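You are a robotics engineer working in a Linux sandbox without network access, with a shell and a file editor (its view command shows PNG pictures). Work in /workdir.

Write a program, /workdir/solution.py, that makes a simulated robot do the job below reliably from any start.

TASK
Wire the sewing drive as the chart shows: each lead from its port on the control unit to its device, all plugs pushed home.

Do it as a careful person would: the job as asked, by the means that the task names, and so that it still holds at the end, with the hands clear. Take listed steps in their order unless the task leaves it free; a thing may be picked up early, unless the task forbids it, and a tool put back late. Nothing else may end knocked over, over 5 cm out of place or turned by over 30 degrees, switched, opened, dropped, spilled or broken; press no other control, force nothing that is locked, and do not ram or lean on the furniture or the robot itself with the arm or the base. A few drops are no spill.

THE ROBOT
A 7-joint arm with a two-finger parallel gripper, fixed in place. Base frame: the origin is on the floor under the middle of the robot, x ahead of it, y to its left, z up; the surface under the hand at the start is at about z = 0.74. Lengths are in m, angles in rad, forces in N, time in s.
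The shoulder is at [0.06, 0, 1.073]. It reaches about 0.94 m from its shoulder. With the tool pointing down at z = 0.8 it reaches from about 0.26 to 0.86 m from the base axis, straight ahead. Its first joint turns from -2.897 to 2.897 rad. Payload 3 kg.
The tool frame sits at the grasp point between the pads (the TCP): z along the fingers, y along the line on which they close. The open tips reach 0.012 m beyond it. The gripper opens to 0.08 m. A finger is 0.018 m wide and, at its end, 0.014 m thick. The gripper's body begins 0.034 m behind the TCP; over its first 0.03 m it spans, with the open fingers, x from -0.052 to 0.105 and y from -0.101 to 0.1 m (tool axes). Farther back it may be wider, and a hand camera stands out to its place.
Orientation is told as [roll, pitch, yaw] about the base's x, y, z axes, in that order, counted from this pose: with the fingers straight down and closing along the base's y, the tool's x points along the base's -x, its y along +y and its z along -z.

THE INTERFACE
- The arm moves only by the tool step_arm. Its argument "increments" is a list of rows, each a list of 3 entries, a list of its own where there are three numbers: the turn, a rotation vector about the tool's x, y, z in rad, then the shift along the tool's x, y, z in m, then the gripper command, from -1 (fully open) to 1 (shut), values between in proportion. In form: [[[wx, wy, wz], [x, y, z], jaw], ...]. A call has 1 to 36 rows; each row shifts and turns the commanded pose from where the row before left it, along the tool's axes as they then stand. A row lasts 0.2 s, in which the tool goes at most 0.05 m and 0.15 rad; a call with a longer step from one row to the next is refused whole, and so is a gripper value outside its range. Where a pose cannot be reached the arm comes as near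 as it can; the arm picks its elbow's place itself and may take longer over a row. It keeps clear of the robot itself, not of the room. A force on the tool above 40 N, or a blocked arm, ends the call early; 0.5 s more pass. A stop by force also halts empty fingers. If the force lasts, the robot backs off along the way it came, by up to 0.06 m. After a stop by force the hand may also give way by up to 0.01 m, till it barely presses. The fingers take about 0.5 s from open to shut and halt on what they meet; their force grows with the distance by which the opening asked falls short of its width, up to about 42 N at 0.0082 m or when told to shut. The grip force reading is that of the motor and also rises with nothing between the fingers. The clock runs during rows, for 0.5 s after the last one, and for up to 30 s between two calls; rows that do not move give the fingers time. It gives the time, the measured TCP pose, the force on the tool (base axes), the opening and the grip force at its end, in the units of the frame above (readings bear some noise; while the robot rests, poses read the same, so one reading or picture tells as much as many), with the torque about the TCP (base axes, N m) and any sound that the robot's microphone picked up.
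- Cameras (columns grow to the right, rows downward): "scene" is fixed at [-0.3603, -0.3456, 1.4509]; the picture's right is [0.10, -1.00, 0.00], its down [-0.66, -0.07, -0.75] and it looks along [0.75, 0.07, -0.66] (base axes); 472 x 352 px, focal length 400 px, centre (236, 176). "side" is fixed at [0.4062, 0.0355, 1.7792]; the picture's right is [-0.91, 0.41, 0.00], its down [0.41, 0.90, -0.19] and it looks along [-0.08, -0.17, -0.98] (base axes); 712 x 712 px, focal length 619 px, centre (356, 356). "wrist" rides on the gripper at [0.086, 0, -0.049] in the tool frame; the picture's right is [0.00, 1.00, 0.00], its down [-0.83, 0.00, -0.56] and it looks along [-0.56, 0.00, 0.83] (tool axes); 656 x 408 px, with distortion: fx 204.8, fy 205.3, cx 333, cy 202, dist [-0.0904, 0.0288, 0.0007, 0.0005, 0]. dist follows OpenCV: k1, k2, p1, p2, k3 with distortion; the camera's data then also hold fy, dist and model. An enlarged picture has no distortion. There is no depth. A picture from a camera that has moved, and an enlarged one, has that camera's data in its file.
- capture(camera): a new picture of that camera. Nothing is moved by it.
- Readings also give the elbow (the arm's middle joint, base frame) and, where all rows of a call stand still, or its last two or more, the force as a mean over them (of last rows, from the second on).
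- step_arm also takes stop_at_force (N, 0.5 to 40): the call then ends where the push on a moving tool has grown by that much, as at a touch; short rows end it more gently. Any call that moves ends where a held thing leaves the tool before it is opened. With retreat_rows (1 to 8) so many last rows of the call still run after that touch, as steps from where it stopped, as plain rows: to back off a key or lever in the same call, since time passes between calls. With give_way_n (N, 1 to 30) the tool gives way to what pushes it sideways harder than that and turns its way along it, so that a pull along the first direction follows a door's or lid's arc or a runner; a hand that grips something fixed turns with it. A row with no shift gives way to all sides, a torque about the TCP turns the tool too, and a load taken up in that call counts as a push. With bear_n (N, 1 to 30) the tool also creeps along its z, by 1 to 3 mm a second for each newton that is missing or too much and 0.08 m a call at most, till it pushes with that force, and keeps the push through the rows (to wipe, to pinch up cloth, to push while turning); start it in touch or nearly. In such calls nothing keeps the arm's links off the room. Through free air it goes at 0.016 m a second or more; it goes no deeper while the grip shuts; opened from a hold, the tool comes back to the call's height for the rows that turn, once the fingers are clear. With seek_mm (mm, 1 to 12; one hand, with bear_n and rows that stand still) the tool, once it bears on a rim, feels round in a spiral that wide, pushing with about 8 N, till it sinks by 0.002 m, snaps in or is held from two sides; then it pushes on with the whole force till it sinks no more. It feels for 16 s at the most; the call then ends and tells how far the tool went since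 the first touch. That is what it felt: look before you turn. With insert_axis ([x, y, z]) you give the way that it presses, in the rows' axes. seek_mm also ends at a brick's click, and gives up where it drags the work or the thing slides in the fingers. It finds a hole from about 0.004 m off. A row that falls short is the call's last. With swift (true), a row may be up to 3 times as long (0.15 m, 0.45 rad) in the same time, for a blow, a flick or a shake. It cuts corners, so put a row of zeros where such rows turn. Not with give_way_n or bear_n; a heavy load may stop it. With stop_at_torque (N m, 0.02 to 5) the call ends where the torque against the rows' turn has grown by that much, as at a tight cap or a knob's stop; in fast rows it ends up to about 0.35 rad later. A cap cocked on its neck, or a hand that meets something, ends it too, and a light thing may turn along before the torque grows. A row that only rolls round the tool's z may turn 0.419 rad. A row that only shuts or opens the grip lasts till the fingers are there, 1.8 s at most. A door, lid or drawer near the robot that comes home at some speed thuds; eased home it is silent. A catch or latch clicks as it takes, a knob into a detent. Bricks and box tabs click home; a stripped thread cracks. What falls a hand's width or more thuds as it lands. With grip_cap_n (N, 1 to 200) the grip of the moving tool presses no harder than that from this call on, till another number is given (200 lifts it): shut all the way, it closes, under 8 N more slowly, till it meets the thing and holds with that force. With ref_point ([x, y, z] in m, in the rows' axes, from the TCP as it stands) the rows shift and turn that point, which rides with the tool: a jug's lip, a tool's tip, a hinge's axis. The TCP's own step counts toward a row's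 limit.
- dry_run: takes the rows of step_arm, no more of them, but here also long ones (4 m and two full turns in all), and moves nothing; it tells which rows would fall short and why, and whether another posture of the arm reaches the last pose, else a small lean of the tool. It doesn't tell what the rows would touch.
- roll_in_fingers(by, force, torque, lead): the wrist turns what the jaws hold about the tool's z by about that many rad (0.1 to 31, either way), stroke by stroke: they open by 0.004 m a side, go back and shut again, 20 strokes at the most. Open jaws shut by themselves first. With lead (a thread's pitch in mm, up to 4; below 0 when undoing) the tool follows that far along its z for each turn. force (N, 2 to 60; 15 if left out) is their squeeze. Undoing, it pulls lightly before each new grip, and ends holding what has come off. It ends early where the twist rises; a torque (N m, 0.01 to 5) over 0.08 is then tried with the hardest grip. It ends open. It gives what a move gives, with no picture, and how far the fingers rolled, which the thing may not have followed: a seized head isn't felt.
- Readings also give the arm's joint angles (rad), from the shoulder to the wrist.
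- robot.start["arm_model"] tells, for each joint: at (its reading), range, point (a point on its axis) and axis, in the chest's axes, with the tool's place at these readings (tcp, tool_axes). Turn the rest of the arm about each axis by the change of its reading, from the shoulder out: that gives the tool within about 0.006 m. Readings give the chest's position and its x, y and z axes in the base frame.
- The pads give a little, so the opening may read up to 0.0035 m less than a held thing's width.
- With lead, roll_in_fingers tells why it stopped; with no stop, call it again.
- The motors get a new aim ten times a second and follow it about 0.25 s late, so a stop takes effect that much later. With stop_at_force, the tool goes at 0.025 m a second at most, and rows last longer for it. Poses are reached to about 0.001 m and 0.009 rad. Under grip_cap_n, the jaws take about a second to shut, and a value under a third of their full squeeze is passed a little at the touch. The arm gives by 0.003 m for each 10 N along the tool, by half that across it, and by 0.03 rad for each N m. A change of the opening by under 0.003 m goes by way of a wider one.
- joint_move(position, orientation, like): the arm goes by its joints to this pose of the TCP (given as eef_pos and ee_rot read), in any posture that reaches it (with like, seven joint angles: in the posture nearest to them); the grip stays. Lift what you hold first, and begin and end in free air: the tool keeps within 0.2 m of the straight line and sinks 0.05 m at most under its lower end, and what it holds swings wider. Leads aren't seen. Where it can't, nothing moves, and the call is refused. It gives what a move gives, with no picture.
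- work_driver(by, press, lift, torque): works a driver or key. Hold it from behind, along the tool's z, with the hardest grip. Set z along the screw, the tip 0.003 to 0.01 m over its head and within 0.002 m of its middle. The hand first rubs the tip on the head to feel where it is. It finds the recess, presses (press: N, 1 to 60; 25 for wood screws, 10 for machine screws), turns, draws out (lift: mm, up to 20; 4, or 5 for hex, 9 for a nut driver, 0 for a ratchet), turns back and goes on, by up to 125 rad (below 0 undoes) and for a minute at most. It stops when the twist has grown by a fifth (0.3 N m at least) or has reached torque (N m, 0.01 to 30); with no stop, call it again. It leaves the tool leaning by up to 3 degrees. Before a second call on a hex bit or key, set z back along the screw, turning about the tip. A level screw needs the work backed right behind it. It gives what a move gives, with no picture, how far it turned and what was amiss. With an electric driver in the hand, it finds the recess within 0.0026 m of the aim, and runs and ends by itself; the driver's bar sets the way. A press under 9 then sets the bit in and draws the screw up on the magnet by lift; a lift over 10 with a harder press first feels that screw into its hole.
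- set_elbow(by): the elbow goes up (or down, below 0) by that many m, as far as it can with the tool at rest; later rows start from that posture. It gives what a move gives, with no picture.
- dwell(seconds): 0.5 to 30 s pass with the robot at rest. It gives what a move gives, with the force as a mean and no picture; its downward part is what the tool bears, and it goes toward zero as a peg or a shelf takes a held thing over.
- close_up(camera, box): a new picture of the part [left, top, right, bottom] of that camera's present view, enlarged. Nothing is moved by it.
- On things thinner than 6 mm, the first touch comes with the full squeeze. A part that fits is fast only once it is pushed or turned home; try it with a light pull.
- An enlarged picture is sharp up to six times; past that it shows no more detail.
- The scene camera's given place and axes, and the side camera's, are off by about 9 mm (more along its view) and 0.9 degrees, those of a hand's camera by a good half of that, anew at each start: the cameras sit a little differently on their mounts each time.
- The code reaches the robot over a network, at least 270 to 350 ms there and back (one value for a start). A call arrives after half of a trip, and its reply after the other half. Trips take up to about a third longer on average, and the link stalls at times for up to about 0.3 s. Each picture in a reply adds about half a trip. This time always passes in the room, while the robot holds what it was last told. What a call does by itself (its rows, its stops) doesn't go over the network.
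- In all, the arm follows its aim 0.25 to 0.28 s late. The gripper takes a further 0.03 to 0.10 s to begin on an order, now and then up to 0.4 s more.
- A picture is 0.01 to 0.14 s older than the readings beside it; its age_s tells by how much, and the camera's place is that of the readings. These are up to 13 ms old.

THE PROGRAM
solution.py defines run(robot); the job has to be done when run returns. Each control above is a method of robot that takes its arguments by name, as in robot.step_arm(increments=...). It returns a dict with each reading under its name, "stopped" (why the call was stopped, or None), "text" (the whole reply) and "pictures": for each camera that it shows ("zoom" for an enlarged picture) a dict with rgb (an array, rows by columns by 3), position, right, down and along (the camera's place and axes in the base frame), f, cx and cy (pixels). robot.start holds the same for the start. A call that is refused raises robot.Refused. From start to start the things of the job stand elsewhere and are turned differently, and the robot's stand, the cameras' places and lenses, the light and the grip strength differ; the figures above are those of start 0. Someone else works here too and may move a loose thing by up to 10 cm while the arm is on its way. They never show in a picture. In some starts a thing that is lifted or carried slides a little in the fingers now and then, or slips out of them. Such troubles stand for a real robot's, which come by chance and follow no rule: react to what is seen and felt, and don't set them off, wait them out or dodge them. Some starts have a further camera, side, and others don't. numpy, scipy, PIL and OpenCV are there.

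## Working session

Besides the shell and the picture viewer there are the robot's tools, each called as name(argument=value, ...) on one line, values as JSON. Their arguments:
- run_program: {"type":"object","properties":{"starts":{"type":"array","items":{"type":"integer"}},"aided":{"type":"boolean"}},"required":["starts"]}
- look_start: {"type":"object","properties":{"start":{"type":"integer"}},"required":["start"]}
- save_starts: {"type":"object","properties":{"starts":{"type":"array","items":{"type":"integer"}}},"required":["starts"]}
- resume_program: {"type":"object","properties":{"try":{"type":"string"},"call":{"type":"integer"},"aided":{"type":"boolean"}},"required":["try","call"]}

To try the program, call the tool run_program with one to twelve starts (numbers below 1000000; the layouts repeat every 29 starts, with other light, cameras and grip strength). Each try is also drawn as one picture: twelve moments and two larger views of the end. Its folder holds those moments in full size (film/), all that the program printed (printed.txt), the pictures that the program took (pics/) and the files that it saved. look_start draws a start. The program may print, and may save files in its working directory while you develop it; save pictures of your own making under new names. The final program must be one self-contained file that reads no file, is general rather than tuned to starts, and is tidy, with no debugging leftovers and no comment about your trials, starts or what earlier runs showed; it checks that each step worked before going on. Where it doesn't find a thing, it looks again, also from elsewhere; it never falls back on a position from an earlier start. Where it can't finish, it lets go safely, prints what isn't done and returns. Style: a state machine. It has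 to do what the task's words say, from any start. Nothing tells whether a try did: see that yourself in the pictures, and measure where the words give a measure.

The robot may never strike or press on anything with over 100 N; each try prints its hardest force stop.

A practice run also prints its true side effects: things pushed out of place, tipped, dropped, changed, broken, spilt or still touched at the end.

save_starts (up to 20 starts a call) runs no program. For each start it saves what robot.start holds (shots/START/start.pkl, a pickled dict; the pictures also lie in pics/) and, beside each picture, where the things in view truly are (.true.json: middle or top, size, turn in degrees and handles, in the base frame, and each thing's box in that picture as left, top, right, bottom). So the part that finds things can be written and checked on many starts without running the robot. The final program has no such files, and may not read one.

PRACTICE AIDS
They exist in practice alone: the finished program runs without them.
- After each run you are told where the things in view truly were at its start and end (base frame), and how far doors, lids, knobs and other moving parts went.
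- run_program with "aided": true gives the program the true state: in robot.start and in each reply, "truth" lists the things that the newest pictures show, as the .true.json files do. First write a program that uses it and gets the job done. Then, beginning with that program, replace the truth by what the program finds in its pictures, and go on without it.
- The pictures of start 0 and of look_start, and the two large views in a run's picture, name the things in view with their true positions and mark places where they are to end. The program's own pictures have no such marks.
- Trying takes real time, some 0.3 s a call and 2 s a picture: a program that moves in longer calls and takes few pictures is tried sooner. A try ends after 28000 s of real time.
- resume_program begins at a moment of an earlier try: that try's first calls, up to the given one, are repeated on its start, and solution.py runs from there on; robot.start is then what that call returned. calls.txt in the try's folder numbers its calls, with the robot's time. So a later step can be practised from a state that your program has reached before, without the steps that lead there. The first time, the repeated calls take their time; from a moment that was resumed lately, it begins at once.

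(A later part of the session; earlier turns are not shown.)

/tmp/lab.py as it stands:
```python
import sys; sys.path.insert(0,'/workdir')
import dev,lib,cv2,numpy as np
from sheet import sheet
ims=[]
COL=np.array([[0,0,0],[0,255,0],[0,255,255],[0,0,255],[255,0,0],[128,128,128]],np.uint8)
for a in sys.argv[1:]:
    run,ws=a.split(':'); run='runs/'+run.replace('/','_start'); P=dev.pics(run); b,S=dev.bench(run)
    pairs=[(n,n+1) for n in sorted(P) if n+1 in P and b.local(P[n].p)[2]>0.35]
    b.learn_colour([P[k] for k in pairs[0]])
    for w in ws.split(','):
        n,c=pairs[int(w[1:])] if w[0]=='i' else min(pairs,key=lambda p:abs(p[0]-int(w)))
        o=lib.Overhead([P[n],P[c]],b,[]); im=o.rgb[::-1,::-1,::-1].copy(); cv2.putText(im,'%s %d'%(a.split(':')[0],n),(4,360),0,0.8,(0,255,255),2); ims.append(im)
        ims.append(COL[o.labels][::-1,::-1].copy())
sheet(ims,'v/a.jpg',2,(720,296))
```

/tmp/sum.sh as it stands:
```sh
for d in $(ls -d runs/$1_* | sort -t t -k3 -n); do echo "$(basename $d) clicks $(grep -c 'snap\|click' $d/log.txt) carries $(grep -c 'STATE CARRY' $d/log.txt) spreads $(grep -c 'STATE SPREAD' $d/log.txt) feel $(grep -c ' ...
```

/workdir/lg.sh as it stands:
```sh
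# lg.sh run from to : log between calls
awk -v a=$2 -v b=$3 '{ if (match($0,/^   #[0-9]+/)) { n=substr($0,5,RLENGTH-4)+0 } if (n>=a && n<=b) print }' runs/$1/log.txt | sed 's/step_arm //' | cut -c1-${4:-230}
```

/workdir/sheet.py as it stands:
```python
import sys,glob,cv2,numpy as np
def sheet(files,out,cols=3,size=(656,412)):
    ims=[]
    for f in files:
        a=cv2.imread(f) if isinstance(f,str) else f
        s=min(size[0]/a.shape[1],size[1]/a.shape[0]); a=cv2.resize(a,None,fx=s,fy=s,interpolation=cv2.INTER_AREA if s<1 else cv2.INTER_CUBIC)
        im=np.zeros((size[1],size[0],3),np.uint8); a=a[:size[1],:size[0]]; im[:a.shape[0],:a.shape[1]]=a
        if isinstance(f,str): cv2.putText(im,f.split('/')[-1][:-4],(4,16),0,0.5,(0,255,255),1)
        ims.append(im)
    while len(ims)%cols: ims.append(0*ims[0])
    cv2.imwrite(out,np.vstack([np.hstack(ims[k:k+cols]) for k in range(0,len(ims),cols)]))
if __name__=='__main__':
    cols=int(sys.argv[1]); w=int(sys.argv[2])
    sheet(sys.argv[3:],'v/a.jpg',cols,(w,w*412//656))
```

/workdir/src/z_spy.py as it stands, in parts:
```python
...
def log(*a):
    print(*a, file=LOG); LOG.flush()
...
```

run_program(starts=[63,64,65,49,4,6,103,116], aided=true)

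```text
start 63: the program ran to its end; ended at 880 s after 419 calls; force stops 0; side effects: none; picture: runs/025_start63/film.png
truly, at the start (base frame, m): green lead middle [0.413, 0.16, 0.744]; green plug middle [0.379, 0.267, 0.748], turned -17.0 degrees; green plug middle [0.505, 0.229, 0.748], turned -20.0 degrees; yellow lead middle [0.097, 0.492, 0.743]; yellow plug middle [0.162, 0.583, 0.748], turned -71.0 degrees; yellow plug middle [0.204, 0.46, 0.748], turned -71.0 degrees; red lead middle [0.501, 0.131, 0.743]; red plug middle [0.577, 0.216, 0.748], turned -78.0 degrees; red plug middle [0.605, 0.089, 0.748], turned -75.0 degrees; blue lead middle [0.301, 0.209, 0.744]; blue plug middle [0.32, 0.321, 0.748], turned -44.0 degrees; blue plug middle [0.416, 0.219, 0.748], turned -51.0 degrees
truly, at the end (base frame, m): green lead middle [0.265, 0.437, 0.767]; green plug middle [0.248, 0.566, 0.776], turned -45.0 degrees; green plug middle [0.395, 0.418, 0.777], turned -46.0 degrees; yellow lead middle [0.432, 0.264, 0.758]; yellow plug middle [0.425, 0.386, 0.776], turned -45.0 degrees; yellow plug middle [0.554, 0.257, 0.776], turned -45.0 degrees; red lead middle [0.33, 0.368, 0.762]; red plug middle [0.318, 0.495, 0.776], turned -45.0 degrees; red plug middle [0.458, 0.356, 0.776], turned -45.0 degrees; blue lead middle [0.501, 0.198, 0.764]; blue plug middle [0.488, 0.324, 0.776], turned -45.0 degrees; blue plug middle [0.628, 0.183, 0.776], turned -45.0 degrees; pink footbed middle [0.693, 0.021, 0.762], turned -45.0 degrees; heel strap middle [0.802, 0.109, 0.771], turned -45.0 degrees; cork midsole middle [0.757, -0.043, 0.766], turned -45.0 degrees; sole board middle [0.757, -0.042, 0.75], turned -45.0 degrees
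END 8 0 419

start 64: the program ran to its end; ended at 807 s after 393 calls; force stops 0; side effects: none; picture: runs/025_start64/film.png
truly, at the start (base frame, m): green lead middle [0.368, 0.192, 0.743]; green plug middle [0.358, 0.305, 0.748], turned -30.0 degrees; green plug middle [0.47, 0.239, 0.748], turned -30.0 degrees; yellow lead middle [0.076, 0.556, 0.743]; yellow plug middle [0.115, 0.661, 0.748], turned -56.0 degrees; yellow plug middle [0.188, 0.553, 0.748], turned -56.0 degrees; red lead middle [0.471, 0.057, 0.743]; red plug middle [0.476, 0.17, 0.748], turned -37.0 degrees; red plug middle [0.579, 0.091, 0.748], turned -37.0 degrees; blue lead middle [0.193, 0.383, 0.743]; blue plug middle [0.268, 0.466, 0.748], turned -78.0 degrees; blue plug middle [0.295, 0.339, 0.748], turned -78.0 degrees; pink footbed middle [0.657, 0.057, 0.762], turned -45.0 degrees; cork midsole middle [0.721, -0.007, 0.766], turned -45.0 degrees; sole board middle [0.721, -0.007, 0.75], turned -45.0 degrees; heel strap middle [0.767, 0.145, 0.771], turned -45.0 degrees
truly, at the end (base frame, m): green lead middle [0.23, 0.472, 0.766]; green plug middle [0.212, 0.602, 0.776], turned -45.0 degrees; green plug middle [0.36, 0.453, 0.776], turned -45.0 degrees; yellow lead middle [0.397, 0.3, 0.758]; yellow plug middle [0.39, 0.421, 0.776], turned -45.0 degrees; yellow plug middle [0.519, 0.293, 0.776], turned -45.0 degrees; red lead middle [0.296, 0.404, 0.76]; red plug middle [0.283, 0.531, 0.776], turned -45.0 degrees; red plug middle [0.422, 0.392, 0.776], turned -45.0 degrees; blue lead middle [0.466, 0.232, 0.763]; blue plug middle [0.452, 0.359, 0.776], turned -45.0 degrees; blue plug middle [0.593, 0.218, 0.776], turned -45.0 degrees; pink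 footbed middle [0.657, 0.057, 0.762], turned -45.0 degrees; heel strap middle [0.767, 0.145, 0.771], turned -45.0 degrees; cork midsole middle [0.721, -0.007, 0.766], turned -45.0 degrees; sole board middle [0.721, -0.007, 0.75], turned -45.0 degrees
END 8 0 393

start 65: the program ran to its end; ended at 787 s after 390 calls; force stops 0; side effects: none; picture: runs/025_start65/film.png
truly, at the start (base frame, m): green lead middle [0.307, 0.193, 0.743]; green plug middle [0.348, 0.298, 0.748], turned -56.0 degrees; green plug middle [0.42, 0.19, 0.748], turned -56.0 degrees; yellow lead middle [0.073, 0.372, 0.743]; yellow plug middle [0.035, 0.477, 0.748], turned -16.0 degrees; yellow plug middle [0.16, 0.442, 0.748], turned -16.0 degrees; red lead middle [0.45, 0.021, 0.743]; red plug middle [0.431, 0.132, 0.748], turned -25.0 degrees; red plug middle [0.549, 0.076, 0.748], turned -25.0 degrees; blue lead middle [0.202, 0.301, 0.743]; blue plug middle [0.213, 0.412, 0.748], turned -42.0 degrees; blue plug middle [0.31, 0.326, 0.748], turned -42.0 degrees
truly, at the end (base frame, m): green lead middle [0.195, 0.436, 0.768]; green plug middle [0.177, 0.566, 0.776], turned -45.0 degrees; green plug middle [0.325, 0.418, 0.776], turned -45.0 degrees; yellow lead middle [0.361, 0.263, 0.762]; yellow plug middle [0.355, 0.386, 0.776], turned -45.0 degrees; yellow plug middle [0.483, 0.257, 0.777], turned -45.0 degrees; red lead middle [0.259, 0.368, 0.763]; red plug middle [0.248, 0.495, 0.776], turned -45.0 degrees; red plug middle [0.387, 0.356, 0.776], turned -45.0 degrees; blue lead middle [0.431, 0.197, 0.764]; blue plug middle [0.417, 0.324, 0.776], turned -45.0 degrees; blue plug middle [0.558, 0.183, 0.776], turned -45.0 degrees; pink footbed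 middle [0.622, 0.021, 0.762], turned -45.0 degrees; heel strap middle [0.732, 0.109, 0.771], turned -45.0 degrees; cork midsole middle [0.686, -0.043, 0.766], turned -45.0 degrees; sole board middle [0.686, -0.042, 0.75], turned -45.0 degrees
END 8 0 390

start 49: the program ran to its end; ended at 1188 s after 628 calls; force stops 2, the hardest at 40 N; side effects: drive yellow lead a on the floor; drive yellow lead b on the floor; picture: runs/025_start49/film.png
truly, at the start (base frame, m): green lead middle [0.302, 0.25, 0.743]; green plug middle [0.386, 0.317, 0.748], turned -87.0 degrees; green plug middle [0.401, 0.213, 0.748], turned -74.0 degrees; yellow lead middle [0.117, 0.511, 0.743]; yellow plug middle [0.125, 0.622, 0.748], turned -40.0 degrees; yellow plug middle [0.225, 0.538, 0.748], turned -40.0 degrees; red lead middle [0.457, 0.119, 0.743]; red plug middle [0.521, 0.212, 0.748], turned -70.0 degrees; red plug middle [0.566, 0.09, 0.748], turned -70.0 degrees; blue lead middle [0.252, 0.363, 0.743]; blue plug middle [0.247, 0.472, 0.748], turned -36.0 degrees; blue plug middle [0.358, 0.404, 0.748], turned -34.0 degrees; wiring chart middle [0.589, 0.634, 0.873], turned -54.0 degrees
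truly, at the end (base frame, m): green lead middle [0.23, 0.472, 0.766]; green plug middle [0.212, 0.601, 0.776], turned -45.0 degrees; green plug middle [0.36, 0.454, 0.776], turned -45.0 degrees; yellow lead middle [-0.162, 0.377, 0.008]; yellow plug middle [-0.166, 0.247, 0.008], turned 21.0 degrees; yellow plug middle [-0.045, 0.378, 0.008], turned 61.0 degrees; red lead middle [0.295, 0.404, 0.763]; red plug middle [0.283, 0.531, 0.776], turned -45.0 degrees; red plug middle [0.423, 0.391, 0.776], turned -45.0 degrees; blue lead middle [0.466, 0.232, 0.764]; blue plug middle [0.452, 0.359, 0.776], turned -45.0 degrees; blue plug middle [0.593, 0.218, 0.776], turned -45.0 degrees
T 46 RELEASE_LEAD the yellow lead has caught on the hand
T 397 CHOOSE a lead is out of sight or out of reach
T 409 CHOOSE a lead is out of sight or out of reach
T 421 CHOOSE a lead is out of sight or out of reach
T 433 CHOOSE a lead is out of sight or out of reach
T 445 CHOOSE a lead is out of sight or out of reach
Not done: the yellow lead is not plugged into lamp.
Not done: the yellow lead is not plugged into B.
END 6 21 628

start 4: the program ran to its end; ended at 758 s after 375 calls; force stops 0; side effects: none; picture: runs/025_start4/film.png
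truly, at the start (base frame, m): green lead middle [0.221, 0.25, 0.743]; green plug middle [0.294, 0.329, 0.748], turned -80.0 degrees; green plug middle [0.329, 0.213, 0.748], turned -76.0 degrees; yellow lead middle [0.096, 0.372, 0.745]; yellow plug middle [0.092, 0.482, 0.748], turned -33.0 degrees; yellow plug middle [0.202, 0.413, 0.748], turned -35.0 degrees; red lead middle [0.418, 0.052, 0.743]; red plug middle [0.373, 0.155, 0.748], turned -12.0 degrees; red plug middle [0.501, 0.129, 0.748], turned -12.0 degrees; blue lead middle [0.148, 0.346, 0.744]; blue plug middle [0.168, 0.462, 0.748], turned -38.0 degrees; blue plug middle [0.24, 0.372, 0.748], turned -31.0 degrees
truly, at the end (base frame, m): green lead middle [0.16, 0.472, 0.766]; green plug middle [0.142, 0.601, 0.776], turned -45.0 degrees; green plug middle [0.29, 0.453, 0.776], turned -45.0 degrees; yellow lead middle [0.326, 0.299, 0.761]; yellow plug middle [0.319, 0.421, 0.777], turned -45.0 degrees; yellow plug middle [0.448, 0.293, 0.776], turned -45.0 degrees; red lead middle [0.225, 0.402, 0.762]; red plug middle [0.213, 0.53, 0.776], turned -44.0 degrees; red plug middle [0.352, 0.391, 0.776], turned -45.0 degrees; blue lead middle [0.395, 0.232, 0.765]; blue plug middle [0.382, 0.359, 0.777], turned -45.0 degrees; blue plug middle [0.522, 0.218, 0.776], turned -45.0 degrees; pink footbed middle [0.587, 0.057, 0.762], turned -45.0 degrees; heel strap middle [0.696, 0.145, 0.771], turned -45.0 degrees; cork midsole middle [0.651, -0.007, 0.766], turned -45.0 degrees; sole board middle [0.651, -0.007, 0.75], turned -45.0 degrees
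END 8 0 375

start 6: the program ran to its end; ended at 790 s after 389 calls; force stops 0; side effects: none; picture: runs/025_start6/film.png
truly, at the start (base frame, m): green lead middle [0.368, 0.192, 0.743]; green plug middle [0.358, 0.305, 0.748], turned -30.0 degrees; green plug middle [0.47, 0.239, 0.748], turned -30.0 degrees; yellow lead middle [0.076, 0.556, 0.743]; yellow plug middle [0.115, 0.661, 0.748], turned -56.0 degrees; yellow plug middle [0.188, 0.553, 0.748], turned -56.0 degrees; red lead middle [0.471, 0.057, 0.743]; red plug middle [0.476, 0.17, 0.748], turned -37.0 degrees; red plug middle [0.579, 0.091, 0.748], turned -37.0 degrees; blue lead middle [0.193, 0.383, 0.743]; blue plug middle [0.268, 0.466, 0.748], turned -78.0 degrees; blue plug middle [0.295, 0.339, 0.748], turned -78.0 degrees; wiring chart middle [0.599, 0.61, 0.873], turned -46.0 degrees
truly, at the end (base frame, m): green lead middle [0.23, 0.472, 0.765]; green plug middle [0.212, 0.601, 0.776], turned -45.0 degrees; green plug middle [0.36, 0.454, 0.776], turned -45.0 degrees; yellow lead middle [0.397, 0.299, 0.76]; yellow plug middle [0.39, 0.421, 0.776], turned -45.0 degrees; yellow plug middle [0.519, 0.293, 0.776], turned -45.0 degrees; red lead middle [0.296, 0.403, 0.761]; red plug middle [0.283, 0.53, 0.776], turned -45.0 degrees; red plug middle [0.422, 0.391, 0.776], turned -45.0 degrees; blue lead middle [0.466, 0.232, 0.764]; blue plug middle [0.452, 0.359, 0.776], turned -45.0 degrees; blue plug middle [0.593, 0.218, 0.776], turned -45.0 degrees; pink footbed middle [0.657, 0.057, 0.762], turned -45.0 degrees; heel strap middle [0.767, 0.145, 0.771], turned -45.0 degrees; cork midsole middle [0.721, -0.007, 0.766], turned -45.0 degrees; sole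 board middle [0.721, -0.007, 0.75], turned -45.0 degrees
END 8 0 389

start 103: the program ran to its end; ended at 788 s after 375 calls; force stops 0; side effects: none; picture: runs/025_start103/film.png
truly, at the start (base frame, m): green lead middle [0.205, 0.33, 0.743]; green plug middle [0.25, 0.434, 0.748], turned -56.0 degrees; green plug middle [0.317, 0.323, 0.748], turned -59.0 degrees; yellow lead middle [0.009, 0.405, 0.742]; yellow plug middle [0.013, 0.517, 0.748], turned -38.0 degrees; yellow plug middle [0.116, 0.437, 0.748], turned -38.0 degrees; red lead middle [0.442, 0.059, 0.743]; red plug middle [0.421, 0.17, 0.748], turned -25.0 degrees; red plug middle [0.539, 0.115, 0.748], turned -25.0 degrees; blue lead middle [0.198, 0.354, 0.745]; blue plug middle [0.212, 0.464, 0.748], turned -42.0 degrees; blue plug middle [0.306, 0.379, 0.748], turned -44.0 degrees; pink footbed middle [0.587, 0.057, 0.762], turned -45.0 degrees; heel strap middle [0.696, 0.145, 0.771], turned -45.0 degrees; cork midsole middle [0.651, -0.007, 0.766], turned -45.0 degrees; sole board middle [0.651, -0.007, 0.75], turned -45.0 degrees
truly, at the end (base frame, m): green lead middle [0.161, 0.473, 0.763]; green plug middle [0.142, 0.601, 0.776], turned -45.0 degrees; green plug middle [0.289, 0.454, 0.776], turned -45.0 degrees; yellow lead middle [0.327, 0.299, 0.759]; yellow plug middle [0.319, 0.421, 0.776], turned -45.0 degrees; yellow plug middle [0.448, 0.293, 0.776], turned -45.0 degrees; red lead middle [0.225, 0.404, 0.759]; red plug middle [0.212, 0.531, 0.776], turned -45.0 degrees; red plug middle [0.352, 0.392, 0.776], turned -45.0 degrees; blue lead middle [0.397, 0.232, 0.764]; blue plug middle [0.382, 0.359, 0.776], turned -45.0 degrees; blue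 plug middle [0.522, 0.218, 0.776], turned -45.0 degrees; pink footbed middle [0.587, 0.057, 0.762], turned -45.0 degrees; heel strap middle [0.696, 0.145, 0.771], turned -45.0 degrees; cork midsole middle [0.651, -0.007, 0.766], turned -45.0 degrees; sole board middle [0.651, -0.007, 0.75], turned -45.0 degrees
END 8 0 375

start 116: the program ran to its end; ended at 1597 s after 730 calls; force stops 1, the hardest at 40 N; side effects: none; picture: runs/025_start116/film.png
truly, at the start (base frame, m): green lead middle [0.211, -0.243, 0.743]; green plug middle [0.317, -0.207, 0.748], turned -106.0 degrees; green plug middle [0.281, -0.331, 0.748], turned -106.0 degrees; yellow lead middle [0.423, -0.004, 0.743]; yellow plug middle [0.53, -0.038, 0.748], turned -144.0 degrees; yellow plug middle [0.425, -0.115, 0.748], turned -144.0 degrees; red lead middle [0.037, -0.31, 0.741]; red plug middle [0.143, -0.274, 0.748], turned -106.0 degrees; red plug middle [0.107, -0.399, 0.748], turned -106.0 degrees; blue lead middle [0.367, -0.049, 0.744]; blue plug middle [0.469, -0.097, 0.748], turned -150.0 degrees; blue plug middle [0.354, -0.16, 0.748], turned -151.0 degrees
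truly, at the end (base frame, m): green lead middle [0.48, 0.026, 0.743]; green plug middle [0.577, -0.008, 0.748], turned -143.0 degrees; green plug middle [0.531, -0.02, 0.748], turned -73.0 degrees; yellow lead middle [0.301, -0.256, 0.757]; yellow plug middle [0.421, -0.249, 0.777], turned -135.0 degrees; yellow plug middle [0.292, -0.377, 0.776], turned -135.0 degrees; red lead middle [0.404, -0.154, 0.76]; red plug middle [0.53, -0.142, 0.776], turned -135.0 degrees; red plug middle [0.391, -0.281, 0.775], turned -135.0 degrees; blue lead middle [0.235, -0.327, 0.758]; blue plug middle [0.359, -0.311, 0.776], turned -135.0 degrees; blue plug middle [0.218, -0.452, 0.776], turned -135.0 degrees
T 255 PINCH_CABLE the yellow cable was missed
T 334 PINCH_CABLE the yellow cable was missed
T 496 ALIGN_PLUG a move was cut short
T 502 SURVEY a move was cut short
T 583 GRASP_PLUG the green plug is no longer where it was
T 592 GRASP_PLUG the green plug is no longer where it was
T 601 GRASP_PLUG the green plug is no longer where it was
T 610 GRASP_PLUG the green plug is no longer where it was
T 619 GRASP_PLUG the green plug is no longer where it was
T 628 GRASP_PLUG the green plug is no longer where it was
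T 637 GRASP_PLUG the green plug is no longer where it was
T 646 GRASP_PLUG the green plug is no longer where it was
T 655 GRASP_PLUG the green plug is no longer where it was
T 664 GRASP_PLUG the green plug is no longer where it was
T 673 GRASP_PLUG the green plug is no longer where it was
T 682 GRASP_PLUG the green plug is no longer where it was
T 691 GRASP_PLUG the green plug is no longer where it was
T 700 GRASP_PLUG the green plug is no longer where it was
T 709 GRASP_PLUG the green plug is no longer where it was
T 718 GRASP_PLUG the green plug is no longer where it was
T 727 GRASP_PLUG the green plug is no longer where it was
Not done: the green lead is not plugged into treadle.
Not done: the green lead is not plugged into A.
END 6 21 730
```

```bash
cd /workdir; sh /tmp/sum.sh 024; grep -c . /dev/null; grep 'BADLAY\|FORCED' runs/024_*/log.txt; python3 /tmp/lab.py 022/43:i0
```

```text
0ls: cannot access 'runs/024_*': No such file or directory
grep: runs/024_*/log.txt: No such file or directory
```

```bash
cd /workdir; sh /tmp/sum.sh 025 | uniq; grep 'BADLAY\|FORCED' runs/025_*/log.txt; sh lg.sh 025_start49 19 52 210
```

```text
025_start4 clicks 8 carries 6 spreads 0 feel 2 leant 0 refused 0 END 8 troubles 0 calls 375
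025_start6 clicks 8 carries 6 spreads 0 feel 1 leant 0 refused 0 END 8 troubles 0 calls 389
025_start49 clicks 6 carries 6 spreads 0 feel 1 leant 0 refused 0 END 6 troubles 21 calls 628
TROUBLE RELEASE_LEAD the yellow lead has caught on the hand
TROUBLE CHOOSE a lead is out of sight or out of reach
025_start63 clicks 8 carries 7 spreads 0 feel 1 leant 0 refused 0 END 8 troubles 0 calls 419
025_start64 clicks 8 carries 6 spreads 0 feel 0 leant 0 refused 0 END 8 troubles 0 calls 393
025_start65 clicks 8 carries 6 spreads 0 feel 1 leant 0 refused 0 END 8 troubles 0 calls 390
025_start103 clicks 8 carries 6 spreads 1 feel 0 leant 0 refused 0 END 8 troubles 0 calls 375
025_start116 clicks 6 carries 15 spreads 1 feel 1 leant 0 refused 0 END 6 troubles 21 calls 730
TROUBLE PINCH_CABLE the yellow cable was missed
TROUBLE ALIGN_PLUG a move was cut short
TROUBLE SURVEY a move was cut short
TROUBLE GRASP_PLUG the green plug is no longer where it was
runs/025_start103/log.txt:FORCED yellow 20
runs/025_start103/log.txt:BADLAY red 39
runs/025_start103/log.txt:BADLAY red 139
runs/025_start116/log.txt:BADLAY red 20
runs/025_start116/log.txt:FORCED blue 42
runs/025_start116/log.txt:BADLAY green 124
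runs/025_start4/log.txt:FORCED yellow 39
runs/025_start4/log.txt:BADLAY green 57
runs/025_start4/log.txt:BADLAY red 96
runs/025_start49/log.txt:FORCED yellow 20
runs/025_start49/log.txt:BADLAY green 82
runs/025_start49/log.txt:BADLAY red 107
runs/025_start6/log.txt:FORCED yellow 20
runs/025_start6/log.txt:BADLAY green 63
runs/025_start6/log.txt:BADLAY red 102
runs/025_start63/log.txt:FORCED yellow 23
runs/025_start63/log.txt:BADLAY green 98
runs/025_start63/log.txt:BADLAY red 117
runs/025_start64/log.txt:FORCED yellow 20
runs/025_start64/log.txt:BADLAY green 65
runs/025_start64/log.txt:BADLAY red 104
runs/025_start65/log.txt:FORCED yellow 42
runs/025_start65/log.txt:BADLAY green 79
runs/025_start65/log.txt:BADLAY red 97
   #19 close_up wrist
   #20 close_up wrist
    lead green [(-94, -48, -44), (-157, -132, -29)] bend [-237.0, -8.0] len 286 {}
    lead yellow [(-61, 352, 6), (-50, 222, 6)] bend [-193.0, 275.0] len 286 {}
    lead red [(-73, -218, -25), (-128, -335, -25)] bend [-222.0, -219.0] len 290 {}
    lead blue [(-81, 160, 13), (-51, 33, 9)] bend [-196.0, 69.0] len 288 {}
STATE CHOOSE 20
    plan ready [] stuck [] [('yellow', 0.4), ('green', 0.255), ('yellow', -0.105), ('red', 0.4), ('blue', -0.25), ('red', 0.08)]
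FORCED yellow 20
    take yellow None [-50. 222.   8.]
STATE GRASP_PLUG 20
   #21 joint_move t=45.9 p=[0.222, 0.5381, 0.9066] q=[1.22, 0.25, 0.07, 2.24, -0.11, 0.56, 0.47] F=[-0.1, 0.4, 0.2] w=0.08 
   #22 t=47.7 p=[0.2225, 0.5399, 0.8025] q=[1.27, 0.48, 0.01, 2.22, -0.11, 0.34, 0.48] F=[0.5, -0.1, -0.1] w=0.0259 
   #23 close_up wrist
    fit yellow met 0.92 at [-49.5 221.9   7.2] d [ 0.2 -0.5 -0.8] rot [ 0.003 -0.     0.089]
      truth [-50.3 220.2   8.2] 90
   #24 t=50.5 p=[0.2237, 0.5362, 0.7712] q=[1.28, 0.56, -0.01, 2.21, -0.11, 0.29, 0.51] F=[-0.4, 0.9, -0.1] w=0.0259 
   #25 t=52.5 p=[0.2233, 0.5397, 0.7607] q=[1.28, 0.59, -0.01, 2.19, -0.12, 0.27, 0.51] F=[-0.3, -1.0, 0.5] w=0.0259 
   #26 t=53.7 p=[0.2226, 0.5376, 0.7586] q=[1.3, 0.59, -0.02, 2.2, -0.13, 0.26, 0.52] F=[-0.4, -0.4, -0.5] w=0.0259 
   #27 t=54.8 p=[0.2223, 0.5385, 0.7566] q=[1.29, 0.6, -0.01, 2.19, -0.12, 0.26, 0.52] F=[-0.8, 0.0, 0.1] w=0.0259 
   #28 t=56.2 p=[0.2224, 0.5384, 0.7567] q=[1.29, 0.6, -0.01, 2.19, -0.12, 0.26, 0.52] F=[-0.5, 0.4, -0.3] w=0.0162 ['mean force: [-0.03, -0.17, 0.01]']
STATE STRETCH_LEAD 28
   #29 t=60.5 p=[0.2227, 0.5381, 0.8397] q=[1.2, 0.41, 0.08, 2.18, -0.05, 0.55, 0.41] F=[0.4, -0.1, -0.6] w=0.0162 
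   #30 t=64.8 p=[0.153, 0.4836, 1.131] q=[1.25, -0.2, 0.12, 2.14, 0.02, 1.21, 1.68] F=[0.0, 0.1, -0.8] w=0.0162 
   #31 t=71.4 p=[0.3591, 0.2798, 0.8073] q=[0.96, 0.21, -0.17, 2.68, 0.16, 0.25, 1.41] F=[0.3, 0.0, -0.4] w=0.0161 
STATE RELEASE_LEAD 31
   #32 t=74.7 p=[0.3722, 0.2626, 0.7662] q=[0.86, 0.35, -0.11, 2.65, 0.23, 0.15, 1.31] F=[0.0, 0.2, -0.7] w=0.0161 
   #33 t=76.2 p=[0.3722, 0.2626, 0.7662] q=[0.86, 0.35, -0.11, 2.65, 0.23, 0.15, 1.31] F=[0.0, 0.0, 0.2] w=0.0238 ['mean force: [-0.09, 0.19, -0.07]']
   #34 t=77.9 p=[0.3729, 0.2629, 0.7953] q=[0.91, 0.25, -0.17, 2.67, 0.18, 0.22, 1.35] F=[-0.5, -1.0, -0.1] w=0.0238 
   #35 t=80.1 p=[0.3726, 0.2612, 0.9064] q=[0.92, -0.12, -0.24, 2.7, -0.04, 0.56, 1.51] F=[0.6, -0.9, -1.0] w=0.08 
   #36 close_up wrist
HANGS
   #37 t=87.7 p=[0.3751, 0.2642, 0.7682] q=[0.84, 0.35, -0.09, 2.64, 0.23, 0.16, 1.3] F=[-1.2, -1.3, 0.8] w=0.012 ["stopped in row 30: the force on the tool changed by as much as was asked; the commanded pose n
   #38 t=88.7 p=[0.3749, 0.2641, 0.7683] q=[0.84, 0.35, -0.09, 2.64, 0.23, 0.16, 1.3] F=[0.1, -0.1, 0.1] w=0.0166 ['mean force: [-0.54, -0.03, 2.07]', 'stops so far: 1, the hardest at 40 N', 'stopped in row 1: 
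   #39 t=90.4 p=[0.3745, 0.265, 0.7981] q=[0.9, 0.24, -0.17, 2.67, 0.16, 0.23, 1.36] F=[0.5, 0.4, -0.3] w=0.0235 ['stops so far: 1, the hardest at 40 N']
   #40 t=92.7 p=[0.3749, 0.2633, 0.9071] q=[0.93, -0.11, -0.24, 2.69, -0.05, 0.56, 1.52] F=[-0.2, 0.2, 0.0] w=0.0798 ['stops so far: 1, the hardest at 40 N']
   #41 close_up wrist
HANGS
   #42 t=100.6 p=[0.3758, 0.2645, 0.7684] q=[0.83, 0.35, -0.08, 2.64, 0.22, 0.15, 1.31] F=[0.0, -0.4, 0.1] w=0.012 ['stops so far: 1, the hardest at 40 N', "stopped in row 31: the force on the tool changed by a
   #43 t=102.1 p=[0.3758, 0.2646, 0.7685] q=[0.83, 0.35, -0.08, 2.64, 0.22, 0.15, 1.31] F=[0.7, -0.5, 0.4] w=0.0237 ['mean force: [-0.13, 0.02, 0.27]', 'stops so far: 1, the hardest at 40 N']
   #44 t=103.7 p=[0.3758, 0.2643, 0.7991] q=[0.9, 0.24, -0.17, 2.67, 0.16, 0.23, 1.37] F=[-0.5, 0.3, -1.0] w=0.0237 ['stops so far: 1, the hardest at 40 N']
   #45 t=106.0 p=[0.3755, 0.2646, 0.9094] q=[0.92, -0.11, -0.23, 2.68, -0.05, 0.57, 1.52] F=[0.0, -0.7, -0.4] w=0.0803 ['stops so far: 1, the hardest at 40 N']
   #46 close_up wrist
HANGS
TROUBLE RELEASE_LEAD the yellow lead has caught on the hand
STATE RECOVER 46
   #47 t=108.0 p=[0.3754, 0.2646, 0.9093] q=[0.92, -0.11, -0.23, 2.68, -0.05, 0.57, 1.52] F=[0.4, 0.1, 0.4] w=0.0803 ['mean force: [0.2, -0.15, -0.13]', 'stops so far: 1, the hardest at 40 N']
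   #48 t=109.7 p=[0.376, 0.2639, 0.9391] q=[0.91, -0.19, -0.22, 2.66, -0.06, 0.66, 1.52] F=[0.4, 0.8, 0.4] w=0.0803 ['stops so far: 1, the hardest at 40 N']
   #49 t=111.1 p=[0.3766, 0.2642, 0.949] q=[0.91, -0.21, -0.22, 2.66, -0.06, 0.69, 1.52] F=[-0.8, -0.9, 0.2] w=0.0803 ['stops so far: 1, the hardest at 40 N']
STATE SURVEY 49
   #50 joint_move t=114.0 p=[0.3269, 0.3992, 1.0842] q=[1.08, -0.0, -0.12, 1.99, 0.06, 1.5, 0.16] F=[-0.1, 0.4, 1.0] w=0.0803 ['stops so far: 1, the hardest at 40 N']
   #51 close_up wrist
   #52 close_up wrist
    lead green [(-94, -48, -44), (-157, -132, -29)] bend [-238.0, -8.0] len 286 {'yellow': 4}
    lead yellow [(-143, 249, 69), (-141, -72, -77)] bend [-202.0, 88.0] len 290 {}
    lead red [(-73, -217, -25), (-128, -335, -25)] bend [-222.0, -219.0] len 290 {}
    lead blue [(-81, 160, 12), (-51, 33, 8)] bend [-196.0, 71.0] len 288 {'yellow': 22}
STATE CHOOSE 52
    plan ready [] stuck [] [('yellow', 0.4), ('green', 0.255), ('yellow', -0.105), ('red', 0.4), ('blue', -0.25), ('red', 0.08)]
    carry yellow [-0.168  0.4    0.025] handle [-0.186  0.164] 67 s 0.078
STATE PINCH_CABLE 52
```

```bash
cd /workdir; grep 'BADLAY\|FORCED\|carry \|take \|TROUBLE\|lead \|HANGS' runs/025_start116/log.txt | awk '{k=$2; if($1=="lead"){ s=$0; gsub(/[0-9]/,"",s); if (last[k]!=int($NF)) {} } print}' | python3 -c "
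import sys,re
last={}
for l in sys.stdin:
    w=l.split()
    if w[0]=='lead':
        v=[int(x) for x in re.findall(r'-?\d+',l.split('bend')[0])]
        o=last.get(w[1]); 
        if o and len(o)==len(v) and all(abs(a-b)<6 for a,b in zip(o,v)): continue
        last[w[1]]=v
    print(l.rstrip()[:130])
" | uniq | head -90
```

```text
    lead green [(-120, -23, 28), (-58, -136, 28)] bend [-209.0, -145.0] len 280 {}
    lead yellow [(-87, 249, -9), (-107, 120, -8)] bend [-234.0, 203.0] len 284 {'blue': 3}
    lead red [(-196, -192, 29), (-134, -306, 29)] bend [-281.0, -312.0] len 276 {}
    lead blue [(-88, 164, -13), (-126, 38, -16)] bend [-237.0, 139.0] len 288 {}
BADLAY red 20
    carry red [-0.215  0.4    0.025] handle [-0.281 -0.312] 113 s -0.0
    lead red [(-79, 433, -17), (-72, 362, 13)] bend [-214.0, 398.0] len 286 {}
FORCED blue 42
    take blue None [-126.   39.    8.]
    lead blue [(-147, 134, 65), (-143, -192, -76)] bend [-195.0, -30.0] len 290 {}
    carry blue [-0.162 -0.195  0.025] handle [-0.187  0.052] 66 s 0.085
    lead green [(-121, -18, 6), (-59, -131, 11)] bend [-219.0, -116.0] len 282 {}
    lead blue [(-78, -167, 15), (-84, -351, -5)] bend [-202.0, -264.0] len 286 {}
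    carry yellow [-0.215  0.08   0.025] handle [-0.233  0.202] 76 s -0.0
    lead yellow [(-80, 115, -15), (-80, 34, 14)] bend [-222.0, 77.0] len 286 {}
    carry green [-0.193  0.211  0.025] handle [-0.179 -0.146] 165 s -0.051
    lead green [(-61, 335, 6), (-87, 203, 31)] bend [-202.0, 261.0] len 284 {}
BADLAY green 124
    carry green [-0.215  0.255  0.025] handle [-0.202  0.261] 78 s -0.0
    lead green [(-76, 304, -8), (-100, 260, 64)] bend [-216.0, 253.0] len 286 {}
    carry yellow [-0.209 -0.079  0.025] handle [-0.214  0.101] 63 s 0.027
    lead yellow [(-90, -55, -19), (-74, -190, -14)] bend [-216.0, -109.0] len 288 {}
    carry yellow [-0.185 -0.099  0.025] handle [-0.183 -0.158] 142 s -0.06
    lead yellow [(-68, 25, -4), (-85, -114, 11)] bend [-207.0, -40.0] len 286 {}
    lead blue [(-81, -167, 9), (-84, -349, -9)] bend [-202.0, -259.0] len 286 {}
    carry yellow [-0.183 -0.055  0.025] handle [-0.174  0.011] 39 s 0.063
    lead yellow [(-91, -57, -28), (-68, -185, 6)] bend [-208.0, -118.0] len 288 {}
    carry yellow [-0.153  0.005  0.025] handle [-0.166 -0.041] 24 s 0.094
    lead yellow [(-79, 15, -2), (-119, -181, -12)] bend [-216.0, -65.0] len 288 {}
    lead blue [(-86, -165, 3), (-82, -348, -15)] bend [-202.0, -252.0] len 286 {'yellow': 5}
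    carry red [-0.215  0.08   0.025] handle [-0.214  0.398] 91 s 0.0
    lead red [(-82, 115, -14), (-76, 38, 12)] bend [-218.0, 77.0] len 286 {}
    carry yellow [-0.167 -0.05   0.025] handle [-0.17 -0.  ] 33 s 0.08
TROUBLE PINCH_CABLE the yellow cable was missed
    lead yellow [(-85, 11, -13), (-121, -182, -21)] bend [-218.0, -57.0] len 288 {}
    carry yellow [-0.142 -0.16   0.025] handle [-0.181 -0.149] 135 s -0.105
    lead yellow [(-134, 33, 24), (-75, -165, 11)] bend [-215.0, -99.0] len 288 {}
    lead blue [(-82, -348, -14)] bend [-203.0, -251.0] len 306 {'yellow': 6}
    carry yellow [-0.113  0.005  0.025] handle [-0.172  0.018] 27 s 0.134
    lead yellow [(-77, 7, 6), (-89, -185, 1)] bend [-201.0, -86.0] len 286 {}
    lead blue [(-85, -163, 8), (-83, -348, -16)] bend [-204.0, -253.0] len 288 {'yellow': 3}
    carry yellow [-0.165  0.005  0.025] handle [-0.165 -0.016] 39 s 0.081
    lead yellow [(-83, 1, -15), (-119, -174, -10)] bend [-219.0, -58.0] len 290 {}
    lead blue [(-88, -153, 8), (-82, -346, -19)] bend [-202.0, -247.0] len 286 {'yellow': 5}
    carry yellow [-0.142 -0.05   0.025] handle [-0.152  0.014] 7 s 0.104
TROUBLE PINCH_CABLE the yellow cable was missed
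    lead red [(-82, 115, -11), (-72, 37, 20)] bend [-215.0, 68.0] len 286 {}
    carry yellow [-0.14  -0.16   0.025] handle [-0.182 -0.154] 130 s -0.106
    lead yellow [(-134, 29, 15), (-79, -171, 6)] bend [-220.0, -99.0] len 288 {}
    carry blue [-0.201 -0.214  0.025] handle [-0.201 -0.209] 75 s 0.039
    lead yellow [(-134, 29, 18), (-97, -161, 16)] bend [-231.0, -96.0] len 286 {}
    lead blue [(-96, -213, -38), (-78, -319, -1)] bend [-212.0, -249.0] len 288 {}
    take red motor [-82. 115.   8.]
    lead red [(-71, 13, 3)] bend [-153.0, 119.0] len 356 {'yellow': 11}
    take red C [-71.  13.   8.]
    lead yellow [(-69, 6, -2), (-97, -160, 14)] bend [-203.0, -76.0] len 288 {}
    take yellow lamp [ -97. -160.    8.]
    lead yellow [(-69, 4, -5)] bend [-151.0, -104.0] len 354 {}
    carry yellow [-0.184 -0.06   0.025] handle [-0.13   0.002] 18 s 0.124
    lead yellow [(-141, -18, 26)] bend [-174.0, -152.0] len 346 {}
    take yellow B [-141.  -18.    8.]
TROUBLE ALIGN_PLUG a move was cut short
TROUBLE SURVEY a move was cut short
    lead yellow [(-79, 16, 6)] bend [-153.0, -106.0] len 356 {}
    take yellow B [-79.  16.   8.]
    take blue lift [ -78. -319.    8.]
    lead blue [(-96, -208, -54)] bend [-166.0, -249.0] len 358 {}
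    take blue D [ -96. -208.    8.]
    take green treadle [-76. 304.   8.]
TROUBLE GRASP_PLUG the green plug is no longer where it was
    take green treadle [-77. 304.   8.]
TROUBLE GRASP_PLUG the green plug is no longer where it was
    take green treadle [-76. 304.   8.]
TROUBLE GRASP_PLUG the green plug is no longer where it was
    take green treadle [-77. 304.   8.]
TROUBLE GRASP_PLUG the green plug is no longer where it was
    take green treadle [-77. 303.   8.]
TROUBLE GRASP_PLUG the green plug is no longer where it was
    take green treadle [-76. 304.   8.]
TROUBLE GRASP_PLUG the green plug is no longer where it was
    take green treadle [-77. 304.   8.]
TROUBLE GRASP_PLUG the green plug is no longer where it was
    take green treadle [-77. 303.   8.]
TROUBLE GRASP_PLUG the green plug is no longer where it was
    take green treadle [-76. 304.   8.]
TROUBLE GRASP_PLUG the green plug is no longer where it was
    take green treadle [-76. 304.   8.]
TROUBLE GRASP_PLUG the green plug is no longer where it was
    take green treadle [-77. 304.   8.]
TROUBLE GRASP_PLUG the green plug is no longer where it was
```

```bash
cd /workdir; cat > /tmp/story.sh <<'E'
grep 'BADLAY\|FORCED\|FAULT\|dropped\|carry \|take \|TROUBLE\|  lead \|HANGS\|STATE CHOOSE' runs/$1/log.txt | python3 -c "
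import sys,re
last={};n=0
for l in sys.stdin:
    w=l.split()
    if w[0]=='STATE': n=w[2]; continue
    if w[0]=='lead':
        v=[int(x) for x in re.findall(r'-?\d+',l.split('bend')[0])]
        o=last.get(w[1]); 
        if o is not None and len(o)==len(v) and all(abs(a-b)<6 for a,b in zip(o,v)): continue
        last[w[1]]=v
    print((n if w[0] in ('carry','take') else ''),l.rstrip()[:130])
" | uniq | head -${2:-90}
E
sh /tmp/story.sh 025_start49 24 | tail -14; sh lg.sh 025_start49 52 82 150 | grep -v '  lead'; sh lg.sh 025_start116 486 503 330 | grep -v '  lead';  sh lg.sh 025_start116 580 584 200
```

```text
 HANGS
     lead yellow [] bend 0 len 0 {}
 BADLAY green 82
82     carry green [-0.215  0.256  0.025] handle [-0.235 -0.004] 52 s 0.001
     lead green [(-92, 262, -41), (-74, 229, 22)] bend [-218.0, 252.0] len 284 {}
 BADLAY red 107
107     carry red [-0.215 -0.106  0.025] handle [-0.223 -0.22 ] 61 s -0.001
     lead red [(-81, -81, -21), (-76, -129, 21)] bend [-217.0, -104.0] len 286 {}
134     carry blue [-0.215 -0.251  0.025] handle [-0.196  0.07 ] 103 s -0.001
     lead blue [(-79, -202, -10), (-77, -286, 12)] bend [-215.0, -248.0] len 284 {}
160     carry red [-0.215  0.079  0.025] handle [-0.217 -0.104] 90 s -0.001
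     lead red [(-84, 152, 8), (-98, 105, 60)] bend [-216.0, 82.0] len 286 {}
186     carry red [-0.215  0.081  0.025] handle [-0.216  0.082] 92 s 0.001
     lead red [(-81, 129, -7), (-112, 100, 72)] bend [-218.0, 77.0] len 288 {}
   #52 close_up wrist
STATE CHOOSE 52
    plan ready [] stuck [] [('yellow', 0.4), ('green', 0.255), ('yellow', -0.105), ('red', 0.4), ('blue', -0.25), ('red', 0.08)]
    carry yellow [-0.168  0.4    0.025] handle [-0.186  0.164] 67 s 0.078
STATE PINCH_CABLE 52
   #53 joint_move t=124.5 p=[0.1685, 0.4026, 0.9102] q=[1.24, -0.1, 0.07, 2.67, 0.01, 0.56, -0.66] F=[0.4, 0.3, -0.1] w=0.0803 ['stops so far: 1, the 
   #54 t=126.3 p=[0.1682, 0.4024, 0.7982] q=[1.28, 0.25, 0.03, 2.65, -0.02, 0.25, -0.64] F=[0.5, 0.8, 0.5] w=0.0184 ['stops so far: 1, the hardest at 
   #55 close_up wrist
   #56 t=128.7 p=[0.1701, 0.4004, 0.7721] q=[1.27, 0.34, 0.02, 2.64, -0.03, 0.18, -0.64] F=[0.6, -0.3, 0.0] w=0.0184 ['stops so far: 1, the hardest at
   #57 t=131.2 p=[0.1681, 0.4035, 0.7588] q=[1.29, 0.39, 0.01, 2.62, -0.04, 0.14, -0.62] F=[0.1, 0.7, -0.5] w=0.0184 ['stops so far: 1, the hardest at
   #58 t=132.7 p=[0.1688, 0.401, 0.7545] q=[1.28, 0.4, 0.01, 2.62, -0.04, 0.12, -0.62] F=[0.1, 0.2, -0.2] w=0.0184 ['stops so far: 1, the hardest at 4
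   #59 t=133.7 p=[0.1685, 0.4024, 0.7529] q=[1.29, 0.4, 0.01, 2.62, -0.04, 0.12, -0.62] F=[0.3, 1.2, -0.1] w=0.0184 ['stops so far: 1, the hardest at 
   #60 t=136.3 p=[0.1686, 0.4025, 0.7526] q=[1.29, 0.41, 0.01, 2.62, -0.04, 0.12, -0.62] F=[-0.7, -0.5, 0.9] w=0.0032 ['mean force: [-0.05, 0.15, -0.1
STATE CARRY_LEAD 60
   #61 t=141.2 p=[0.2355, 0.3855, 1.0918] q=[1.18, -0.39, -0.04, 2.42, -0.02, 1.11, -0.8] F=[0.1, -0.7, 0.3] w=0.0032 ['stops so far: 1, the hardest a
   #62 t=144.8 p=[0.182, 0.5782, 1.079] q=[1.23, 0.12, 0.13, 1.89, -0.01, 1.12, -0.26] F=[0.3, 0.5, -0.1] w=0.0032 ['stops so far: 1, the hardest at 4
   #63 t=150.4 p=[0.0182, 0.5857, 0.7977] q=[1.51, 0.56, 0.13, 2.06, -0.15, 0.53, 0.12] F=[0.0, 0.3, 1.3] w=0.0032 ['stops so far: 1, the hardest at 4
STATE RELEASE_LEAD 63
   #64 t=153.1 p=[0.0155, 0.5813, 0.7638] q=[1.51, 0.64, 0.13, 2.06, -0.16, 0.45, 0.13] F=[-0.8, 0.4, 0.9] w=0.0032 ['stops so far: 1, the hardest at 
   #65 t=154.5 p=[0.0153, 0.5811, 0.7625] q=[1.51, 0.64, 0.13, 2.06, -0.16, 0.45, 0.13] F=[0.0, 0.8, 0.4] w=0.024 ['mean force: [-0.12, 0.12, 0.38]', 
   #66 t=156.2 p=[0.015, 0.5818, 0.793] q=[1.5, 0.57, 0.14, 2.07, -0.15, 0.51, 0.12] F=[0.4, -0.1, -0.4] w=0.024 ['stops so far: 1, the hardest at 40 
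   #67 t=158.4 p=[0.0147, 0.5811, 0.9047] q=[1.46, 0.33, 0.19, 2.09, -0.1, 0.73, 0.09] F=[-0.4, 0.0, -0.4] w=0.0801 ['stops so far: 1, the hardest at 
   #68 close_up wrist
HANGS
   #69 t=166.0 p=[0.0147, 0.5809, 0.7638] q=[1.52, 0.64, 0.12, 2.05, -0.17, 0.46, 0.14] F=[-0.7, -0.6, 0.2] w=0.0122 ['heard: thud, thud', 'stops so f
   #70 t=167.4 p=[0.0147, 0.5809, 0.7638] q=[1.52, 0.64, 0.12, 2.06, -0.17, 0.46, 0.14] F=[0.2, 0.9, -0.4] w=0.0239 ['mean force: [-0.09, 0.14, -0.28]
   #71 t=169.1 p=[0.016, 0.5803, 0.7936] q=[1.49, 0.56, 0.15, 2.08, -0.15, 0.5, 0.12] F=[-1.3, 0.6, 1.0] w=0.0239 ['stops so far: 1, the hardest at 40
   #72 t=171.3 p=[0.0144, 0.5829, 0.9043] q=[1.45, 0.34, 0.21, 2.09, -0.11, 0.73, 0.1] F=[0.0, 0.0, 0.2] w=0.0799 ['stops so far: 1, the hardest at 40
   #73 close_up wrist
STATE SURVEY 73
   #74 joint_move t=174.9 p=[0.3266, 0.4001, 1.0843] q=[1.02, 0.0, -0.06, 1.99, 0.06, 1.5, 0.16] F=[0.9, 0.7, 0.5] w=0.0799 ['stops so far: 1, the har
   #75 close_up wrist
   #76 close_up wrist
   #77 joint_move t=182.2 p=[0.4327, 0.2926, 1.0844] q=[0.86, -0.02, -0.18, 2.01, -0.04, 1.5, -0.09] F=[-0.8, -0.4, 0.2] w=0.0799 ['stops so far: 1, t
   #78 close_up wrist
   #79 close_up wrist
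   #80 joint_move t=189.8 p=[0.2195, 0.5062, 1.0845] q=[1.1, 0.13, 0.11, 1.82, 0.13, 1.5, 0.4] F=[1.1, -0.9, 0.4] w=0.0799 ['stops so far: 1, the hard
   #81 close_up wrist
   #82 close_up wrist
STATE CHOOSE 82
    plan ready [] stuck [] [('green', 0.255), ('red', -0.105), ('blue', -0.25), ('red', 0.08)]
BADLAY green 82
    carry green [-0.215  0.256  0.025] handle [-0.235 -0.004] 52 s 0.001
STATE PINCH_CABLE 82
   #486 close_up wrist
   #487 close_up wrist
STATE CHOOSE 487
    take yellow B [-141.  -18.    8.]
STATE GRASP_PLUG 487
   #488 joint_move t=1171.5 p=[0.3026, -0.1879, 0.9075] q=[-1.01, -0.4, 0.4, 2.92, 0.28, 0.72, -0.55] F=[-0.1, -0.1, -0.6] w=0.0799 
   #489 t=1173.5 p=[0.3035, -0.1877, 0.8018] q=[-1.08, 0.06, 0.4, 2.93, 0.03, 0.26, -0.37] F=[0.2, -0.6, -0.7] w=0.0479 
   #490 close_up wrist
    fit yellow met 0.92 at [-141.9  -17.7    7.2] d [-0.4  0.2 -0.8] rot [0.    0.004 0.463]
      truth [-142.   -17.4    7.8] 88
   #491 t=1176.6 p=[0.3029, -0.1875, 0.7736] q=[-0.8, 0.24, 0.07, 3.0, -0.13, -0.19, -0.28] F=[-0.1, -0.1, 0.1] w=0.0262 
   #492 t=1178.9 p=[0.3012, -0.1881, 0.7607] q=[-0.77, 0.3, 0.05, 2.98, -0.11, -0.23, -0.3] F=[-0.3, 0.7, -0.3] w=0.0262 
   #493 t=1180.2 p=[0.3027, -0.1876, 0.7582] q=[-0.76, 0.31, 0.04, 2.98, -0.11, -0.24, -0.3] F=[-0.2, 0.4, -0.2] w=0.0262 
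   #494 t=1181.7 p=[0.3027, -0.1876, 0.7583] q=[-0.76, 0.31, 0.04, 2.98, -0.11, -0.24, -0.3] F=[-0.2, 0.6, 0.2] w=0.016 ['mean force: [0.03, -0.21, -0.14]']
   #495 t=1183.3 p=[0.2787, -0.1796, 0.763] q=[-0.6, 0.3, -0.22, 3.03, -0.39, -0.29, -0.1] F=[0.5, 0.4, 0.9] w=0.016 
STATE ALIGN_PLUG 495
   #496 t=1187.0 p=[0.369, -0.2034, 0.8079] q=[0.27, 0.62, -1.07, 2.48, -1.9, -0.56, 2.06] F=[0.5, 0.0, 0.9] w=0.016 ['out of reach, approached as far as the arm can: row 9 (row 9: joint 6, 7 at its end (1 is at the shoulder); short by 0.009 m and 0.035 rad)']
TROUBLE ALIGN_PLUG a move was cut short
STATE RECOVER 496
   #497 t=1188.0 p=[0.3688, -0.2034, 0.8079] q=[0.27, 0.62, -1.07, 2.48, -1.9, -0.56, 2.06] F=[0.0, 0.1, 0.0] w=0.016 ['mean force: [-0.01, -0.15, -0.32]']
   #498 t=1190.3 p=[0.3665, -0.2039, 0.7794] q=[0.15, 0.68, -0.94, 2.42, -1.91, -0.57, 2.08] F=[0.0, 0.0, 0.4] w=0.016 ['out of reach, approached as far as the arm can: row 7 (row 7: joint 6, 7 at its end (1 is at the shoulder); short by 0.003 m and 0.017 rad)']
   #499 t=1191.7 p=[0.3665, -0.2039, 0.7794] q=[0.15, 0.68, -0.94, 2.43, -1.91, -0.57, 2.08] F=[0.3, -0.3, 0.0] w=0.0242 ['mean force: [-0.07, -0.13, 0.04]']
   #500 t=1192.8 p=[0.3662, -0.2035, 0.7812] q=[0.16, 0.68, -0.95, 2.43, -1.92, -0.57, 2.08] F=[0.5, -0.9, -1.3] w=0.0242 ['out of reach, approached as far as the arm can: row 1 (row 1: joint 6, 7 at its end (1 is at the shoulder); short by 0.013 m and 0.035 rad)']
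   #501 t=1194.3 p=[0.3645, -0.2035, 0.7854] q=[0.16, 0.66, -0.96, 2.44, -1.92, -0.57, 2.07] F=[0.0, -0.3, 0.0] w=0.0801 ['out of reach, approached as far as the arm can: row 1 (row 1: joint 6, 7 at its end (1 is at the shoulder); short by 0.018 m and 0.017 rad)']
STATE SURVEY 501
   #502 joint_move t=1196.3 p=[0.4179, -0.2577, 0.8125] q=[-0.01, 0.41, -0.77, 2.49, -1.63, -0.18, 1.74] F=[-1.9, 1.3, 0.3] w=0.0801 ['stops so far: 1, the hardest at 40 N', 'stopped: the force on the tool passed its limit at 40 N (the readings are from after the stop); the commanded pose is now the measured one']
TROUBLE SURVEY a move was cut short
STATE RECOVER 502
   #503 t=1197.6 p=[0.4182, -0.2573, 0.813] q=[-0.01, 0.41, -0.77, 2.49, -1.63, -0.17, 1.74] F=[-2.0, 0.6, -1.3] w=0.08 ['mean force: [-2.05, 0.49, -1.08]', 'stops so far: 1, the hardest at 40 N']
   #580 close_up wrist
    lead green [(-76, 304, -8), (-100, 260, 64)] bend [-216.0, 253.0] len 286 {}
STATE CHOOSE 580
    plan ready ['green'] stuck [] []
    take green treadle [-76. 304.   8.]
STATE GRASP_PLUG 580
   #581 joint_move t=1335.9 p=[0.5744, -0.0032, 0.9073] q=[-0.3, 0.14, 0.29, 2.41, -0.15, 0.52, 0.45] F=[-0.9, -0.8, -0.6] w=0.0261 ['stops so far: 1, the hardest at 40 N']
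   #582 t=1337.7 p=[0.5758, -0.0028, 0.802] q=[-0.21, 0.41, 0.16, 2.38, -0.35, 0.27, 0.6] F=[-0.3, 0.0, -0.5] w=0.0422 ['stops so far: 1, the hardest at 40 N']
   #583 close_up wrist
    fit green met 0.92 at [-77.9 303.6   7.8] d [-1.5 -0.5 -0.1] rot [ 0.005  0.    -0.142]
      truth [-76.4 302.9   7.8] 90
TROUBLE GRASP_PLUG the green plug is no longer where it was
STATE RECOVER 583
   #584 t=1339.8 p=[0.5758, -0.0028, 0.8022] q=[-0.21, 0.41, 0.16, 2.38, -0.35, 0.27, 0.6] F=[0.1, 0.9, -0.5] w=0.0422 ['mean force: [-0.02, 0.02, -0.37]', 'stops so far: 1, the hardest at 40 N']
```

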